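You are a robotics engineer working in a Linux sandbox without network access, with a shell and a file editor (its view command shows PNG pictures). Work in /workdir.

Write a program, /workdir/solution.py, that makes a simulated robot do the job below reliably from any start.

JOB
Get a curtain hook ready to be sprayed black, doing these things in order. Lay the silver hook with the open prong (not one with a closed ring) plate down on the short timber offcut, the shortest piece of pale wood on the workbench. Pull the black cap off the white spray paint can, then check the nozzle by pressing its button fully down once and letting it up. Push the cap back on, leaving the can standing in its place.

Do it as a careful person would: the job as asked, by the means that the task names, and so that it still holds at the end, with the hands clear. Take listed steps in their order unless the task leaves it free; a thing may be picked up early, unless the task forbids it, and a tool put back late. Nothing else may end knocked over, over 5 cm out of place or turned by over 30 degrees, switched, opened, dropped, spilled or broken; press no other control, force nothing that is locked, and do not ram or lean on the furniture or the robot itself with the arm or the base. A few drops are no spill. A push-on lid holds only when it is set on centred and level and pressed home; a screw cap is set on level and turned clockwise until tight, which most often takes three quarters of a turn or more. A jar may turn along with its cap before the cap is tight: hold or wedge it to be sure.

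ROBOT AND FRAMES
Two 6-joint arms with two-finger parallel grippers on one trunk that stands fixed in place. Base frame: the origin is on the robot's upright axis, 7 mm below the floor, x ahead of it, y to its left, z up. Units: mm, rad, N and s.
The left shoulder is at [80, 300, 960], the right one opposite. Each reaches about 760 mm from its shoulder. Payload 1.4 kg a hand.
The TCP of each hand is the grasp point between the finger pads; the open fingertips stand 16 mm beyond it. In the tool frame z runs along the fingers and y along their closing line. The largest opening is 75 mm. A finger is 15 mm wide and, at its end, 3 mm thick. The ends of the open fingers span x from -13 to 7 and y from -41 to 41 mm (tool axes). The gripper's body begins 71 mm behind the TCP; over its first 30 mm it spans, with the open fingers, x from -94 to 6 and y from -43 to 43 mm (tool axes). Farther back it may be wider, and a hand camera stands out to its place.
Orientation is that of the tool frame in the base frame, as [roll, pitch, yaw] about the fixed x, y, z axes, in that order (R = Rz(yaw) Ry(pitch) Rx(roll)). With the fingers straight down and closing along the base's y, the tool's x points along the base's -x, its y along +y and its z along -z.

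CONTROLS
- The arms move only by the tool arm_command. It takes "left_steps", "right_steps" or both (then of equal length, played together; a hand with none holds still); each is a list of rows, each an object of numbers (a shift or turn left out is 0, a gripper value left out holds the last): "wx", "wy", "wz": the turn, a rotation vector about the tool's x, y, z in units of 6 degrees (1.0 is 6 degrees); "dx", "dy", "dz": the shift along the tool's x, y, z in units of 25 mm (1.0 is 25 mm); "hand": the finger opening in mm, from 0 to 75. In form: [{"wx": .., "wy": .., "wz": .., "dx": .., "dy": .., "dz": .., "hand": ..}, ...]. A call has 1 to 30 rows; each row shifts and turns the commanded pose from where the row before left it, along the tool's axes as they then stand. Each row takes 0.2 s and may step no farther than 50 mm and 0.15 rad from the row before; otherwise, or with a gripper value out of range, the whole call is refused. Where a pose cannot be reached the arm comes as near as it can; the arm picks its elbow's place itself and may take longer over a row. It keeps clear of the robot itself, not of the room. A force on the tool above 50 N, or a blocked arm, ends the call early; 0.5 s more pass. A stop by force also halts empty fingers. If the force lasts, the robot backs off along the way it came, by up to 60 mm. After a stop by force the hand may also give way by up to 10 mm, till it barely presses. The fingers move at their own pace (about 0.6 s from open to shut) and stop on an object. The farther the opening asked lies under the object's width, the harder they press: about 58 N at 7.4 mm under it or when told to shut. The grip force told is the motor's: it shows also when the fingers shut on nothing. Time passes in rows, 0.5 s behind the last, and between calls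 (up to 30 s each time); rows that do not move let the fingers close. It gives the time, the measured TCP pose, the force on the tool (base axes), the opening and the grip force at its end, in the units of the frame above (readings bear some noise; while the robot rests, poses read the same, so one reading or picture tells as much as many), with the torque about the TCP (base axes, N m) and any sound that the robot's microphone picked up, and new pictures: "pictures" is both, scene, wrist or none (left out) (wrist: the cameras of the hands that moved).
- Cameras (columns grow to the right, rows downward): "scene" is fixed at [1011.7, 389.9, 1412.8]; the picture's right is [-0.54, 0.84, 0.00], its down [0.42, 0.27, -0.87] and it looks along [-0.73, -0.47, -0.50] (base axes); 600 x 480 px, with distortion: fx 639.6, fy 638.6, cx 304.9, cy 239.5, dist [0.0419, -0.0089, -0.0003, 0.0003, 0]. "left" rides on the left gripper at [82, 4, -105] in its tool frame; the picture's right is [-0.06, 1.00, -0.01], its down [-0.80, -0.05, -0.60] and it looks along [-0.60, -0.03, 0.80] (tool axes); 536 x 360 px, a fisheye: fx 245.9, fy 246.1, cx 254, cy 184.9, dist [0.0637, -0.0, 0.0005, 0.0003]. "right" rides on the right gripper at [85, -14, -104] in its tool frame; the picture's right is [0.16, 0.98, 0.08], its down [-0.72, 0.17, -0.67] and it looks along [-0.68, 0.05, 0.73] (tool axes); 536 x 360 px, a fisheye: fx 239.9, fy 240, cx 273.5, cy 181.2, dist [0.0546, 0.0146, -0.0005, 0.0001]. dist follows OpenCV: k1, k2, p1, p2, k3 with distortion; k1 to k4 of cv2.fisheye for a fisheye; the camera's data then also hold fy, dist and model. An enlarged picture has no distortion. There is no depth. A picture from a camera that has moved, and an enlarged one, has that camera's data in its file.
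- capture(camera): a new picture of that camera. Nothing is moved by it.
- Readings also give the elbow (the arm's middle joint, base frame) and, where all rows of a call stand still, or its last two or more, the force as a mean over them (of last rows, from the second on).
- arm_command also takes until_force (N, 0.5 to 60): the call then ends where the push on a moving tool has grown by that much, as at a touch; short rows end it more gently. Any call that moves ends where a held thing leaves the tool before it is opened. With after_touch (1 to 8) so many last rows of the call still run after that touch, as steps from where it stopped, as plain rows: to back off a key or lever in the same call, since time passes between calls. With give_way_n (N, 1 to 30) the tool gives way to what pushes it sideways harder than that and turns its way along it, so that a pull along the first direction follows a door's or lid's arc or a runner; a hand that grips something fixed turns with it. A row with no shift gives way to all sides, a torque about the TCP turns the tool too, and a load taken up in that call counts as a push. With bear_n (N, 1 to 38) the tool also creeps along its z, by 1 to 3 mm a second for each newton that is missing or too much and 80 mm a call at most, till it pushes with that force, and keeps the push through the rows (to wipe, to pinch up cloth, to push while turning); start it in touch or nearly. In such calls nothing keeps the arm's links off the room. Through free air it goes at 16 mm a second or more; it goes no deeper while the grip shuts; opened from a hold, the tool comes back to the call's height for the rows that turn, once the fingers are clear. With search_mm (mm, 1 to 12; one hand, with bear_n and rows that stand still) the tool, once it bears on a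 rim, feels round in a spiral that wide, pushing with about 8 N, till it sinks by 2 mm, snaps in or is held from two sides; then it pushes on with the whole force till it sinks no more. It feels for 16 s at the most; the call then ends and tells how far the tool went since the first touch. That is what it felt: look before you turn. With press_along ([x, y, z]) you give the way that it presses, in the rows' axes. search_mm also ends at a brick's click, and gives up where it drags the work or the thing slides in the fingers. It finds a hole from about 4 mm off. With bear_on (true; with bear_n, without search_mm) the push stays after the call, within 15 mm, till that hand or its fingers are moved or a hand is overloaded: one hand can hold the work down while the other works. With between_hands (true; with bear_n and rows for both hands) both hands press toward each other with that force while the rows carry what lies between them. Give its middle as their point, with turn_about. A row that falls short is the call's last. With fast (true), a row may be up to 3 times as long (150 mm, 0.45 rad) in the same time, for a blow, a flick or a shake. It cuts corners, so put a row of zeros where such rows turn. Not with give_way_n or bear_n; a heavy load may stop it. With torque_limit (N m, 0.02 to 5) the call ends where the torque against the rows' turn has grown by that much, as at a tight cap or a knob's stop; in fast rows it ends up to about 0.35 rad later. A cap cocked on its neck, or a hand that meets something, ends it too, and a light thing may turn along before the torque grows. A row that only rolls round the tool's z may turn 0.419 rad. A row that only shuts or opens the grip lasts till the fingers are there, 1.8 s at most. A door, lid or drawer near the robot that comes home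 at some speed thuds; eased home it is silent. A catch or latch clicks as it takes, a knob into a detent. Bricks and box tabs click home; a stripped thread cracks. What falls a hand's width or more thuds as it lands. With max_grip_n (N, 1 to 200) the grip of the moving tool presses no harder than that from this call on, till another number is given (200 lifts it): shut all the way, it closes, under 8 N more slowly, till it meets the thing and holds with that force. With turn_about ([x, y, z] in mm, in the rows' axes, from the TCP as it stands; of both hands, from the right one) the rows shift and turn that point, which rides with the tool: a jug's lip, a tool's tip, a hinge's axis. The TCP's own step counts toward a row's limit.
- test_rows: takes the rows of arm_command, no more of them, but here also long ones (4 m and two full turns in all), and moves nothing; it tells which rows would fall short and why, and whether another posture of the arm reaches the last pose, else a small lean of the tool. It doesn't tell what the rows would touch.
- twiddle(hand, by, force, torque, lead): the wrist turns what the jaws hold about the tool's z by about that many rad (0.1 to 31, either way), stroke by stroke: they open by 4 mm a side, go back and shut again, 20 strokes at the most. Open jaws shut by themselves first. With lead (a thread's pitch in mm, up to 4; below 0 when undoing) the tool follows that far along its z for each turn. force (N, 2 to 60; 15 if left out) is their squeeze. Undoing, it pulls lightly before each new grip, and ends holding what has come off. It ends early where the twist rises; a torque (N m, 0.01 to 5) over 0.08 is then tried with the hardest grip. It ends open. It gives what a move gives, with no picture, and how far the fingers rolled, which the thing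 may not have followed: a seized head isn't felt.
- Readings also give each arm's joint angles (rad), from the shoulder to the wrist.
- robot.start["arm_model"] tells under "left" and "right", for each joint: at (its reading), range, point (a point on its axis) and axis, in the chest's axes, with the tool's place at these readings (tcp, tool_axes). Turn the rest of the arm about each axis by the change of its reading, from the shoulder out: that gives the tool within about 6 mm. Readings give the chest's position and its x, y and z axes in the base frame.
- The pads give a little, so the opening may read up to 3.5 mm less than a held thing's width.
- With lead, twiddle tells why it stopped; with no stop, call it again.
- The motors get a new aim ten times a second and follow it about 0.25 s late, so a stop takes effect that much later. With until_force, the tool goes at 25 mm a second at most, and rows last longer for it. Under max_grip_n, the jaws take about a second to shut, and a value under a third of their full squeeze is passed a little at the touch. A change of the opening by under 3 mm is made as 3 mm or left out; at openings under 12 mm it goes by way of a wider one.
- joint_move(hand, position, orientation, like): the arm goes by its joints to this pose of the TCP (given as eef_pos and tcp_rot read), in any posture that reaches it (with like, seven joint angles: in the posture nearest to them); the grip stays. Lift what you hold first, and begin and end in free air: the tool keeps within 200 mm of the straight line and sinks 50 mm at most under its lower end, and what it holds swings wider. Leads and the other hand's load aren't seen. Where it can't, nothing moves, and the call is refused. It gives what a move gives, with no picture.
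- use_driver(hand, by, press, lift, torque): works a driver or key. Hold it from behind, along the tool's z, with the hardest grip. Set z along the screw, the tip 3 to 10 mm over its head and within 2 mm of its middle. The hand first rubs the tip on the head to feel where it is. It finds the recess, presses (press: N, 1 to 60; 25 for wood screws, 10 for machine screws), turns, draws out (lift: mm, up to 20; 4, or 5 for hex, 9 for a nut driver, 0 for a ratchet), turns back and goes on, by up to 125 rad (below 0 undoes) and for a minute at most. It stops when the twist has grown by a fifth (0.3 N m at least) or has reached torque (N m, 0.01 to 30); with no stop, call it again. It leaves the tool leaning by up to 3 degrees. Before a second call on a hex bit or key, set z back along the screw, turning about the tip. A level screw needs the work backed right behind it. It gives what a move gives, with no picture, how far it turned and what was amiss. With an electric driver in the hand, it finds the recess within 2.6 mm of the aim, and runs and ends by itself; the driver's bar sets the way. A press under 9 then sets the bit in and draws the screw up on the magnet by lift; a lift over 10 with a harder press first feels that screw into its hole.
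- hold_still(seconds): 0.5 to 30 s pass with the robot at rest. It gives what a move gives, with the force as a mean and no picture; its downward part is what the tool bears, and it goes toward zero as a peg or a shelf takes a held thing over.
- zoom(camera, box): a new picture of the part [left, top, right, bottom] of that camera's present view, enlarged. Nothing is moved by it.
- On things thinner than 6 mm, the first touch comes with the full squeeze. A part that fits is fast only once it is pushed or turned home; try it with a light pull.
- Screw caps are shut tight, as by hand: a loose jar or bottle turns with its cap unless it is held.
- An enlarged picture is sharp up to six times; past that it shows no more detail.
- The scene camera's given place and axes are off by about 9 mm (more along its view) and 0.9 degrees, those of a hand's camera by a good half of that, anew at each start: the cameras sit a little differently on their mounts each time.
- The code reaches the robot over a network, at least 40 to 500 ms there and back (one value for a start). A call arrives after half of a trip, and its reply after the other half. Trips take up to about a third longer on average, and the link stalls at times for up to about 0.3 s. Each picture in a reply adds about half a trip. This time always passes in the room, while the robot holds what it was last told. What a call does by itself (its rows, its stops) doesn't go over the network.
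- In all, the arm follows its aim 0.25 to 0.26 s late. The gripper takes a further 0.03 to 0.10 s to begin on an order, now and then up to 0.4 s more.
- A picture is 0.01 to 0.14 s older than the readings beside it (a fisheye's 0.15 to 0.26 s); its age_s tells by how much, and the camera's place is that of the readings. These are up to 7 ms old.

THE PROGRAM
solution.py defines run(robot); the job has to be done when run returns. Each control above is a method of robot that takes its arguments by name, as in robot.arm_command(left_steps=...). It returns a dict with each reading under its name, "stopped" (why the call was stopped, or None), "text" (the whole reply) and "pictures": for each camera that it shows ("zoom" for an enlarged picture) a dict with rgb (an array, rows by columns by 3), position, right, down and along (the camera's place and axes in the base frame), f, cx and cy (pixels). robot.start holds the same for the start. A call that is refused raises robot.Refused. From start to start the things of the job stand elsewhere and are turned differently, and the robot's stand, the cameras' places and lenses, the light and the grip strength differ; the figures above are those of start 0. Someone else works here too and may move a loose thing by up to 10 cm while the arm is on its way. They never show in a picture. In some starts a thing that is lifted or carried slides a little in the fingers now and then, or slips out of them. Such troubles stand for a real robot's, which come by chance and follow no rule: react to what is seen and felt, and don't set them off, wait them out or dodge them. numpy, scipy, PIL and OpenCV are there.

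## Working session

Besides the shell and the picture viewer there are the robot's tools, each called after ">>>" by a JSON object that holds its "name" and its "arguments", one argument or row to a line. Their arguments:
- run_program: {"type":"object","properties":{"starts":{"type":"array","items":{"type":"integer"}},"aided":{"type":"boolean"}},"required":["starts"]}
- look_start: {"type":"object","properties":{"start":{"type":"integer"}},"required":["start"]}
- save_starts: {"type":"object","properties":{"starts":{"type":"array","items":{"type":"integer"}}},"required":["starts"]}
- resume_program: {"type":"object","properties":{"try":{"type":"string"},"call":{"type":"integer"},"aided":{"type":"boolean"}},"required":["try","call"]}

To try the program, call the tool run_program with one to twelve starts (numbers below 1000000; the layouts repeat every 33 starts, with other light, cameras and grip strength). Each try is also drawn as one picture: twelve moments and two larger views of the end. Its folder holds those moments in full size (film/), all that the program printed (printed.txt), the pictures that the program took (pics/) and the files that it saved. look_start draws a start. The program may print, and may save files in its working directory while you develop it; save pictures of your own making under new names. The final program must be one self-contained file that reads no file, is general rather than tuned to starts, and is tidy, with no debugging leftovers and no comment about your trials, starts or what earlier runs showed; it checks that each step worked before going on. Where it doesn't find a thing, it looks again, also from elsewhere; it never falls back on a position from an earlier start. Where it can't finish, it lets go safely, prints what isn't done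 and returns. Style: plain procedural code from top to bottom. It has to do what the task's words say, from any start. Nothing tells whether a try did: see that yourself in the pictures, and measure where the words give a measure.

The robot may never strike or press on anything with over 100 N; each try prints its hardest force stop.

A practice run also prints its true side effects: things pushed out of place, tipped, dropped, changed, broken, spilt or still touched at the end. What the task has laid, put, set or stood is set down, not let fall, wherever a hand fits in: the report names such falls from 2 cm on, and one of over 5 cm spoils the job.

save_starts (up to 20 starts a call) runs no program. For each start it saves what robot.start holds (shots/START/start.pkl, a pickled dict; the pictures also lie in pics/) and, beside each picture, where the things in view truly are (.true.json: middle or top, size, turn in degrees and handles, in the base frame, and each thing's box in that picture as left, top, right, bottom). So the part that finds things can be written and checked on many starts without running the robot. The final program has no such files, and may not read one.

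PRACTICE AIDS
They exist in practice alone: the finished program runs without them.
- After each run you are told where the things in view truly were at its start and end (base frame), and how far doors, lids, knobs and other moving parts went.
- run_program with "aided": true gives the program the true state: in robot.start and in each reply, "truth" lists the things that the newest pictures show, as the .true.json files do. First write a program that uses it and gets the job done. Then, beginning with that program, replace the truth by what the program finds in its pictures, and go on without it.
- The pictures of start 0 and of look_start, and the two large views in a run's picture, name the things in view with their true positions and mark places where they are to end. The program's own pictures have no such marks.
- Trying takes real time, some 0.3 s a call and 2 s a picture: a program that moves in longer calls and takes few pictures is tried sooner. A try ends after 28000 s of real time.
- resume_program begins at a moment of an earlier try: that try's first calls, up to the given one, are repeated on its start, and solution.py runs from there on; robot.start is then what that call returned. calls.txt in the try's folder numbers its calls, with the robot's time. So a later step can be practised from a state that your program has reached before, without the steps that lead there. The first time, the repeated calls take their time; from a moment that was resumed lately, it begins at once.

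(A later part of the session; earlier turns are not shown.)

>>> {"name": "run_program", "arguments": {
  "starts": [205,208,108],
  "aided": true
}}

```text
start 205: the program ran to its end; ended at 606 s after 305 calls; force stops 0; side effects: none; picture: runs/034_start205/film.png
truly, at the start (base frame, mm): open hook middle [489.0, 254.0, 829.0], turned 126.0 degrees; timber offcut middle [529.0, 53.0, 825.0], turned -156.0 degrees; spray paint can middle [650.0, -119.0, 896.0], turned -83.0 degrees; glue bottle middle [610.0, 386.0, 894.0], turned 167.0 degrees; long driver bit middle [706.0, -246.0, 854.0], turned -115.0 degrees; ring hook middle [704.0, 260.0, 817.0], turned -22.0 degrees; hook ring middle [712.0, 281.0, 812.0], turned to -7.0 degrees (shut -7.0, open 187.0); spray can cap middle [650.0, -119.0, 989.0], turned -83.0 degrees; pilot bit middle [723.0, -210.0, 864.0], turned -115.0 degrees; bit block middle [723.0, -210.0, 823.0], turned -115.0 degrees; ring hook middle [723.0, 152.0, 817.0], turned -136.0 degrees; hook ring middle [739.0, 136.0, 812.0], turned to -7.0 degrees (shut -7.0, open 187.0); wood screw middle [705.0, 55.0, 809.0], turned 10.0 degrees; drill battery middle [809.0, -274.0, 836.0], turned -37.0 degrees; wood screw middle [774.0, 93.0, 809.0], turned 136.0 degrees; ring hook middle [836.0, 270.0, 817.0], turned -86.0 degrees
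truly, at the end (base frame, mm): open hook middle [527.0, 52.0, 867.0], turned -156.0 degrees; timber offcut middle [529.0, 53.0, 825.0], turned -156.0 degrees; spray paint can middle [649.0, -121.0, 896.0], turned -83.0 degrees; spray can cap middle [649.0, -121.0, 989.0], turned -72.0 degrees; glue bottle middle [610.0, 386.0, 894.0], turned 167.0 degrees; long driver bit middle [706.0, -246.0, 854.0], turned -115.0 degrees; ring hook middle [704.0, 260.0, 817.0], turned -22.0 degrees; pilot bit middle [723.0, -210.0, 864.0], turned -115.0 degrees
truly, parts that move: hook ring turns from -7 (shut) to 187 (open) degrees: -7 at the start, -7 to -7 on the way, -7 at the end; hook ring turns from -7 (shut) to 187 (open) degrees: -7 at the start, -7 to -7 on the way, -7 at the end; hook ring turns from -7 (shut) to 187 (open) degrees: -7 at the start, -7 to -7 on the way, -7 at the end; blue drill speed switch slides from 0 (shut) to 13 (open) mm: 0 at the start, 0 to 0 on the way, 0 at the end; hook ring turns from -7 (shut) to 187 (open) degrees: -7 at the start, -7 to -7 on the way, -7 at the end; hook ring turns from -7 (shut) to 187 (open) degrees: -7 at the start, -7 to -7 on the way, -7 at the end; blue drill lamp switch slides from 0 (shut) to 13 (open) mm: 0 at the start, 0 to 0 on the way, 0 at the end; blue drill clutch collar turns from 0 (shut) to 300 (open) degrees: 120 at the start, 120 to 120 on the way, 120 at the end
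weighed 8.75 [-86.5 -78.3  -0. ]
popped at 7.5 pop most 19
pressed 4.3 at 28 of 32
snapped at 30 of 32
weighed 8.0 [85.1 78.8 -0. ]
The hook lies on the offcut and the can is capped again.
cpu 57 calls 306 rss 336

start 208: the program ran to its end; ended at 455 s after 197 calls; force stops 0; side effects: none; picture: runs/034_start208/film.png
truly, at the start (base frame, mm): open hook middle [396.0, 292.0, 819.0], turned -138.0 degrees; timber offcut middle [477.0, 151.0, 815.0], turned -69.0 degrees; spray paint can middle [431.0, -124.0, 885.0], turned 101.0 degrees; glue bottle middle [519.0, 412.0, 883.0], turned 113.0 degrees; spray can cap middle [431.0, -124.0, 979.0], turned 101.0 degrees; ring hook middle [632.0, 235.0, 806.0], turned -73.0 degrees; hook ring middle [654.0, 242.0, 802.0], turned to -7.0 degrees (shut -7.0, open 187.0); wood screw middle [593.0, 93.0, 799.0], turned 19.0 degrees; ring hook middle [650.0, 139.0, 806.0], turned -92.0 degrees; long driver bit middle [713.0, -221.0, 843.0], turned -78.0 degrees; hook ring middle [672.0, 138.0, 802.0], turned to -7.0 degrees (shut -7.0, open 187.0); pilot bit middle [704.0, -182.0, 853.0], turned -78.0 degrees; bit block middle [704.0, -182.0, 813.0], turned -78.0 degrees; ring hook middle [749.0, 256.0, 806.0], turned -64.0 degrees; hook ring middle [769.0, 266.0, 802.0], turned to -7.0 degrees (shut -7.0, open 187.0); two-by-four middle [632.0, 604.0, 815.0], turned -86.0 degrees
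truly, at the end (base frame, mm): open hook middle [478.0, 152.0, 857.0], turned 110.0 degrees; timber offcut middle [477.0, 151.0, 815.0], turned -69.0 degrees; spray paint can middle [431.0, -125.0, 885.0], turned 101.0 degrees; spray can cap middle [431.0, -125.0, 979.0], turned 113.0 degrees; glue bottle middle [519.0, 412.0, 883.0], turned 113.0 degrees; ring hook middle [632.0, 235.0, 806.0], turned -73.0 degrees; wood screw middle [593.0, 93.0, 799.0], turned 19.0 degrees; hook ring middle [654.0, 242.0, 802.0], turned to -7.0 degrees (shut -7.0, open 187.0); blue cordless drill middle [706.0, -46.0, 963.0], turned -81.0 degrees; ring hook middle [650.0, 139.0, 806.0], turned -92.0 degrees; blue drill direction switch middle [721.0, -49.0, 993.0], slid to 5.0 (shut -5.0, open 5.0); hook ring middle [672.0, 138.0, 802.0], turned to -7.0 degrees (shut -7.0, open 187.0); wood screw middle [634.0, 48.0, 799.0], turned 142.0 degrees; pilot bit middle [704.0, -182.0, 853.0], turned -78.0 degrees; blue drill trigger middle [742.0, -41.0, 971.0], slid to -0.0 (shut 0.0, open 9.0); long driver bit middle [713.0, -221.0, 843.0], turned -78.0 degrees
truly, parts that move: hook ring turns from -7 (shut) to 187 (open) degrees: -7 at the start, -7 to -7 on the way, -7 at the end; hook ring turns from -7 (shut) to 187 (open) degrees: -7 at the start, -7 to -7 on the way, -7 at the end; hook ring turns from -7 (shut) to 187 (open) degrees: -7 at the start, -7 to -7 on the way, -7 at the end; blue drill speed switch slides from 0 (shut) to 13 (open) mm: 0 at the start, 0 to 0 on the way, 0 at the end; blue drill direction switch slides from -5 (shut) to 5 (open) mm: 5 at the start, 5 to 5 on the way, 5 at the end; blue drill trigger slides from 0 (shut) to 9 (open) mm: -0 at the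 start, -0 to -0 on the way, -0 at the end; hook ring turns from -7 (shut) to 187 (open) degrees: -7 at the start, -7 to -7 on the way, -7 at the end; blue drill clutch collar turns from 0 (shut) to 300 (open) degrees: 120 at the start, 120 to 120 on the way, 120 at the end
popped at 10.5 pop most 20
pressed 3.9 at 24 of 42
snapped at 6 of 37
The hook lies on the offcut and the can is capped again.
cpu 54 calls 198 rss 341

start 108: the program ran to its end; ended at 736 s after 350 calls; force stops 0; side effects: none; picture: runs/034_start108/film.png
truly, at the start (base frame, mm): open hook middle [435.0, 320.0, 825.0], turned 56.0 degrees; timber offcut middle [469.0, 102.0, 821.0], turned 32.0 degrees; spray paint can middle [560.0, -69.0, 892.0], turned -60.0 degrees; glue bottle middle [640.0, -277.0, 890.0], turned 167.0 degrees; ring hook middle [635.0, 278.0, 812.0], turned -82.0 degrees; hook ring middle [657.0, 281.0, 808.0], turned to -7.0 degrees (shut -7.0, open 187.0); ring hook middle [637.0, 185.0, 812.0], turned -84.0 degrees; hook ring middle [659.0, 188.0, 808.0], turned to -7.0 degrees (shut -7.0, open 187.0); spray can cap middle [560.0, -69.0, 985.0], turned -60.0 degrees; wood screw middle [595.0, 81.0, 805.0], turned 49.0 degrees; long driver bit middle [686.0, -196.0, 850.0], turned -134.0 degrees; pilot bit middle [714.0, -167.0, 860.0], turned -134.0 degrees; wood screw middle [695.0, 136.0, 805.0], turned 160.0 degrees; bit block middle [714.0, -167.0, 819.0], turned -134.0 degrees; ring hook middle [739.0, 306.0, 812.0], turned -34.0 degrees; hook ring middle [752.0, 325.0, 808.0], turned to -7.0 degrees (shut -7.0, open 187.0)
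truly, at the end (base frame, mm): open hook middle [467.0, 99.0, 863.0], turned 32.0 degrees; timber offcut middle [469.0, 102.0, 821.0], turned 32.0 degrees; spray paint can middle [559.0, -69.0, 892.0], turned -65.0 degrees; spray can cap middle [559.0, -69.0, 985.0], turned -17.0 degrees; glue bottle middle [640.0, -277.0, 890.0], turned 167.0 degrees; wood screw middle [595.0, 81.0, 805.0], turned 49.0 degrees; ring hook middle [637.0, 185.0, 812.0], turned -84.0 degrees; ring hook middle [635.0, 278.0, 812.0], turned -82.0 degrees; hook ring middle [659.0, 188.0, 808.0], turned to -7.0 degrees (shut -7.0, open 187.0); hook ring middle [657.0, 281.0, 808.0], turned to -7.0 degrees (shut -7.0, open 187.0); blue drill speed switch middle [714.0, 2.0, 1078.0], slid to 0.0 (shut 0.0, open 13.0); blue cordless drill middle [707.0, 1.0, 969.0], turned -80.0 degrees; long driver bit middle [686.0, -196.0, 850.0], turned -134.0 degrees; blue drill direction switch middle [722.0, -1.0, 1000.0], slid to 5.0 (shut -5.0, open 5.0); wood screw middle [695.0, 136.0, 805.0], turned 160.0 degrees; pilot bit middle [714.0, -167.0, 860.0], turned -134.0 degrees
truly, parts that move: hook ring turns from -7 (shut) to 187 (open) degrees: -7 at the start, -7 to -7 on the way, -7 at the end; hook ring turns from -7 (shut) to 187 (open) degrees: -7 at the start, -7 to -7 on the way, -7 at the end; hook ring turns from -7 (shut) to 187 (open) degrees: -7 at the start, -7 to -7 on the way, -7 at the end; hook ring turns from -7 (shut) to 187 (open) degrees: -7 at the start, -7 to -7 on the way, -7 at the end; blue drill speed switch slides from 0 (shut) to 13 (open) mm: 0 at the start, 0 to 0 on the way, 0 at the end; blue drill direction switch slides from -5 (shut) to 5 (open) mm: 5 at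 the start, 5 to 5 on the way, 5 at the end; blue drill trigger slides from 0 (shut) to 9 (open) mm: -0 at the start, -0 to -0 on the way, -0 at the end; hook ring turns from -7 (shut) to 187 (open) degrees: -7 at the start, -7 to -7 on the way, -7 at the end
Trouble: the hook is not where it should be.
weighed 9.5 [   1.3 -133.7   -0. ]
popped at 6.0 pop most 19
pressed 4.0 at 24 of 34
snapped at 27 of 33
weighed 8.75 [ -1.6 136.7  -0. ]
The hook lies on the offcut and the can is capped again.
cpu 72 calls 351 rss 359
```

```bash
cd /workdir; grep -h -B1 "can in hand" runs/034_start{205,108}/trace.txt | cut -c1-150; grep -A70 "plan refit" runs/034_start208/trace.txt | cut -c1-190; grep -h "snapped at" runs/0[23]*/trace.txt | awk '{printf "%s/%s ",$3,$5}'
```

```text
   fit 18 can [ 648.1 -123.1  830.6] up [0.2 0.3] yaw 0.1 share 0.93
   can in hand [-0.  -0.1 -0.3]
--
   fit 19 can [ 605.8 -162.3  830.3] up [0.1 0.8] yaw 0.1 share 0.95
   can in hand [-0.  -0.1 -0.4]
--
   fit 20 can [ 560.9 -201.8  831. ] up [0.3 0.5] yaw -0.4 share 0.91
   can in hand [ 0.  -0.2 -0.4]
--
   fit 73 can [ 559.4 -202.9  828.6] up [0.5 0.7] yaw 0.0 share 0.95
   can in hand [ 4.3  0.9 -0.7]
--
   fit 74 can [ 599.3 -160.3  817.9] up [ 1.4 -0.4] yaw 0.1 share 0.92
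   can in hand [ 8.9  0.8 -1.2]
--
   fit 75 can [ 642.5 -120.   820.4] up [ 1.2 -0.4] yaw 0.1 share 0.92
   can in hand [ 9.2  0.9 -1. ]
--
   fit 22 can [567.  -72.  833.7] up [-1.7  2.7] yaw -0.1 share 0.96
   can in hand [ 0.3  1.3 -0.5]
--
   fit 23 can [ 559.6 -133.1  819.3] up [0.6 1.1] yaw 0.1 share 0.96
   can in hand [ 0.4  1.5 -0.8]
--
   fit 24 can [ 558.9 -199.7  820.1] up [0.8 0.9] yaw -0.4 share 0.95
   can in hand [ 0.6  1.3 -1.3]
--
   fit 75 can [ 563.3 -204.6  827.8] up [-0.1  1.8] yaw -0.4 share 0.89
   can in hand [ 0.4 -0.1 -0.8]
--
   fit 76 can [ 560.5 -134.1  820.6] up [0.7 0.8] yaw 0.0 share 0.93
   can in hand [ 0.6 -0.2 -1.2]
--
   fit 77 can [560.8 -62.8 822.3] up [0.3 0.1] yaw 0.0 share 0.92
   can in hand [ 1.9  1.9 -0.8]
   plan refit [ 430.4 -125.5  984.5] heading 25 dip 59 clear 207 cost 0
   travel clear 18 legs 3
   TRUE 163 spray can cap [421.0, -183.0, 1087.0] 102.0 14
   TRUE 164 spray can cap [429.0, -123.0, 1029.0] 112.0 1
#164 408.1 r travel [ 429.4 -124.2 1034.2] miss [ 1.1 -1.2 -1.7] [-0.3  0.2 -0.4] F [ 0.5 -0.3  1.3] gap 60.8 24.9
   fit 44 cap [ 429.2 -124.4 1001.1] up [-0.4 -0.2] yaw 11.4 share 0.96
   fit 45 can [ 428.1 -126.3  794.3] up [ 0.7 -0.1] yaw -0.0 share 0.74
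   rel [-0.8  2.2 50.2] ([([431.0, -126.0, 885.0], 0), ([429.0, -123.0, 1029.0], 1)], -0.0)
   TRUE 167 spray can cap [429.0, -126.0, 1016.0] 112.0 1
#167 411.0 r move [ 429.4 -125.7 1022.3] miss [ 1.5 -0.7  3.8] [ 0.1 -0.2  0. ] F [-1.5  0.5 -2.3] gap 60.8 23.9
#168 412.6 r move [ 429.7 -126.9 1024.4] miss [1.2 0.5 1.6] [ 0.1 -0.2  0.1] F [-1.7  0.5 -1.3] gap 60.8 24.9
#169 414.1 r move [ 429.8 -126.8 1024.5] miss [1.1 0.4 1.5] [ 0.1 -0.2  0.1] F [-3.  -1.3 -2.5] gap 60.8 24.5
#170 415.6 r move [ 430.9 -126.3 1026.2] miss [ 0.  -0.1 -0.1] [-0.   0.1  0.1] F [-4.  -1.6 -3.4] gap 60.8 24.3
   fit 46 cap [ 430.5 -126.5  993.1] up [-0.1 -0.1] yaw 11.3 share 0.98
   fit 47 can [ 427.8 -125.8  794.1] up [ 0.7 -0.1] yaw -0.0 share 0.82
   rel [ 0.7 -0.4 42.3] ([([431.0, -126.0, 885.0], 0), ([431.0, -126.0, 1021.0], 1)], -0.0)
   TRUE 173 spray can cap [430.0, -125.0, 1007.0] 112.0 1
#173 418.6 r move [ 430.6 -125.1 1012.3] miss [ 0.  -0.8 -2.4] [-0.4  0.1 -0.3] F [7.4 2.8 3.5] gap 66.2 28.0
#174 420.1 r move [ 430.3 -125.3 1010.7] miss [ 0.3 -0.6 -0.9] [-0.2  0.1 -0.4] F [-1.4  0.2  0.4] gap 66.5 28.5
   fit 48 cap [ 429.7 -125.5  977.7] up [-0.1 -0.1] yaw 11.7 share 1.00
   fit 49 can [ 428.9 -124.9  794.6] up [ 0.6 -0.2] yaw -0.0 share 0.71
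   rel [-0.9 -0.2 26.4] ([([431.0, -126.0, 885.0], 0), ([430.0, -125.0, 1005.0], 1)], -0.0)
   TRUE 177 spray can cap [431.0, -126.0, 993.0] 112.0 1
#177 422.9 r move [ 432.2 -126.3  998.3] miss [-0.8  1.2 -1. ] [ 0.1 -0.1  0.2] F [0.2 0.4 1.5] gap 66.5 29.0
#178 424.4 r move [ 432.3 -125.7  997.3] miss [-0.9  0.6  0.1] [0.1 0.4 0.1] F [ 3.8 -0.2  1.8] gap 66.5 29.3
   fit 50 cap [ 431.9 -126.1  964.2] up [-0.3  0.1] yaw 11.6 share 0.96
   fit 51 can [ 428.9 -125.   794.3] up [ 0.5 -0.1] yaw -0.0 share 0.79
   rel [ 1.5 -0.8 13.2] ([([431.0, -126.0, 885.0], 0), ([432.0, -126.0, 992.0], 1)], -0.0)
   TRUE 181 spray can cap [431.0, -126.0, 985.0] 112.0 1
#181 427.0 r move [ 431.5 -125.1  990.4] miss [-0.5  0.1 -0.4] [ 0.   0.1 -0.2] F [ 0.6 -0.5  1.7] gap 66.5 28.7
   fit 52 cap [ 431.  -125.4  957.4] up [-0.1  0. ] yaw 11.7 share 0.98
   fit 53 can [ 429.1 -124.3  794.5] up [ 0.6 -0.2] yaw -0.0 share 0.82
   rel [ 0.4 -0.6  6.2] ([([431.0, -126.0, 885.0], 0), ([431.0, -126.0, 985.0], 1)], -0.0)
#184 429.5 r move [ 431.1 -125.   985.5] miss [ 0.1  0.5 -1.2] [ 0.  0. -0.] F [ 0.8 -0.8  2.7] gap 66.5 28.7
#185 431.1 r grip [ 431.  -124.8  985.4] miss [0. 0. 0.] [0. 0. 0.] F [-1.2 -0.9  1.8] gap 66.5 54.1
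#186 432.3 r push 3 [ 431.3 -124.7  984.7] miss [0. 0. 0.] [0. 0. 0.] F [-4.4 -2.2  2.5] gap 66.5 54.7
#187 433.5 r push 6 [ 430.2 -124.7  983.4] miss [0. 0. 0.] [0. 0. 0.] F [0.5 0.  8.9] gap 66.5 54.2 ('heard', 'snap')
snapped at 6 of 37
#189 436.6 r grip [ 430.  -124.2  983.3] miss [0. 0. 0.] [0. 0. 0.] F [-1.2 -1.6  0.9] gap 75.0 0.1
#190 439.9 r move [ 405.8 -136.9 1030.4] miss [-0.6  0.1  0.3] [-0.1  0.2  0.1] F [ 0.   0.5 -0.8] gap 75.0 0.0
   fit 54 can [ 427.5 -126.   793.4] up [ 0.8 -0. ] yaw -0.0 share 0.87
   travel clear 99 legs 1
#192 446.2 l travel [ 365.5  246.1 1080.7] miss [-0.1  0.8 -0.7] [-0.1  0.4 -0. ] F [3.1 0.4 2.4] gap 74.0 0.0
   travel clear 25 legs 2
#194 453.4 r travel [ 341.7 -198.3 1079.5] miss [-1.7 -1.7  0.5] [ 0.1 -0.1 -0.2] F [-1.7 -0.4 -1.7] gap 75.0 0.0
   fit 55 offcut [473.1 150.8 792.1] up [ 0.2 -0. ] yaw 110.5 share 1.00
   fit 56 hook [475.6 151.1 829.1] up [0.9 0.3] yaw 110.1 share 0.66
   fit 57 can [ 426.1 -128.1  792.3] up [1.  0.2] yaw -0.0 share 0.87
The hook lies on the offcut and the can is capped again.
cpu 54 calls 198 rss 341
24/33 24/33 18/32 30/42 24/39 12/32 12/34 24/37 27/37 30/33 18/34 18/36 12/37 6/36 15/36 30/38 27/33 33/38 30/33 21/36 9/38 12/36 6/42 18/32 15/37 30/39 30/39 15/32 21/37 18/35 27/40 30/33 21/36 27/37 27/37 27/37 21/37 6/32 27/32 27/32 15/32 21/38 24/38 21/32 24/38 27/33 30/32 6/37 
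```

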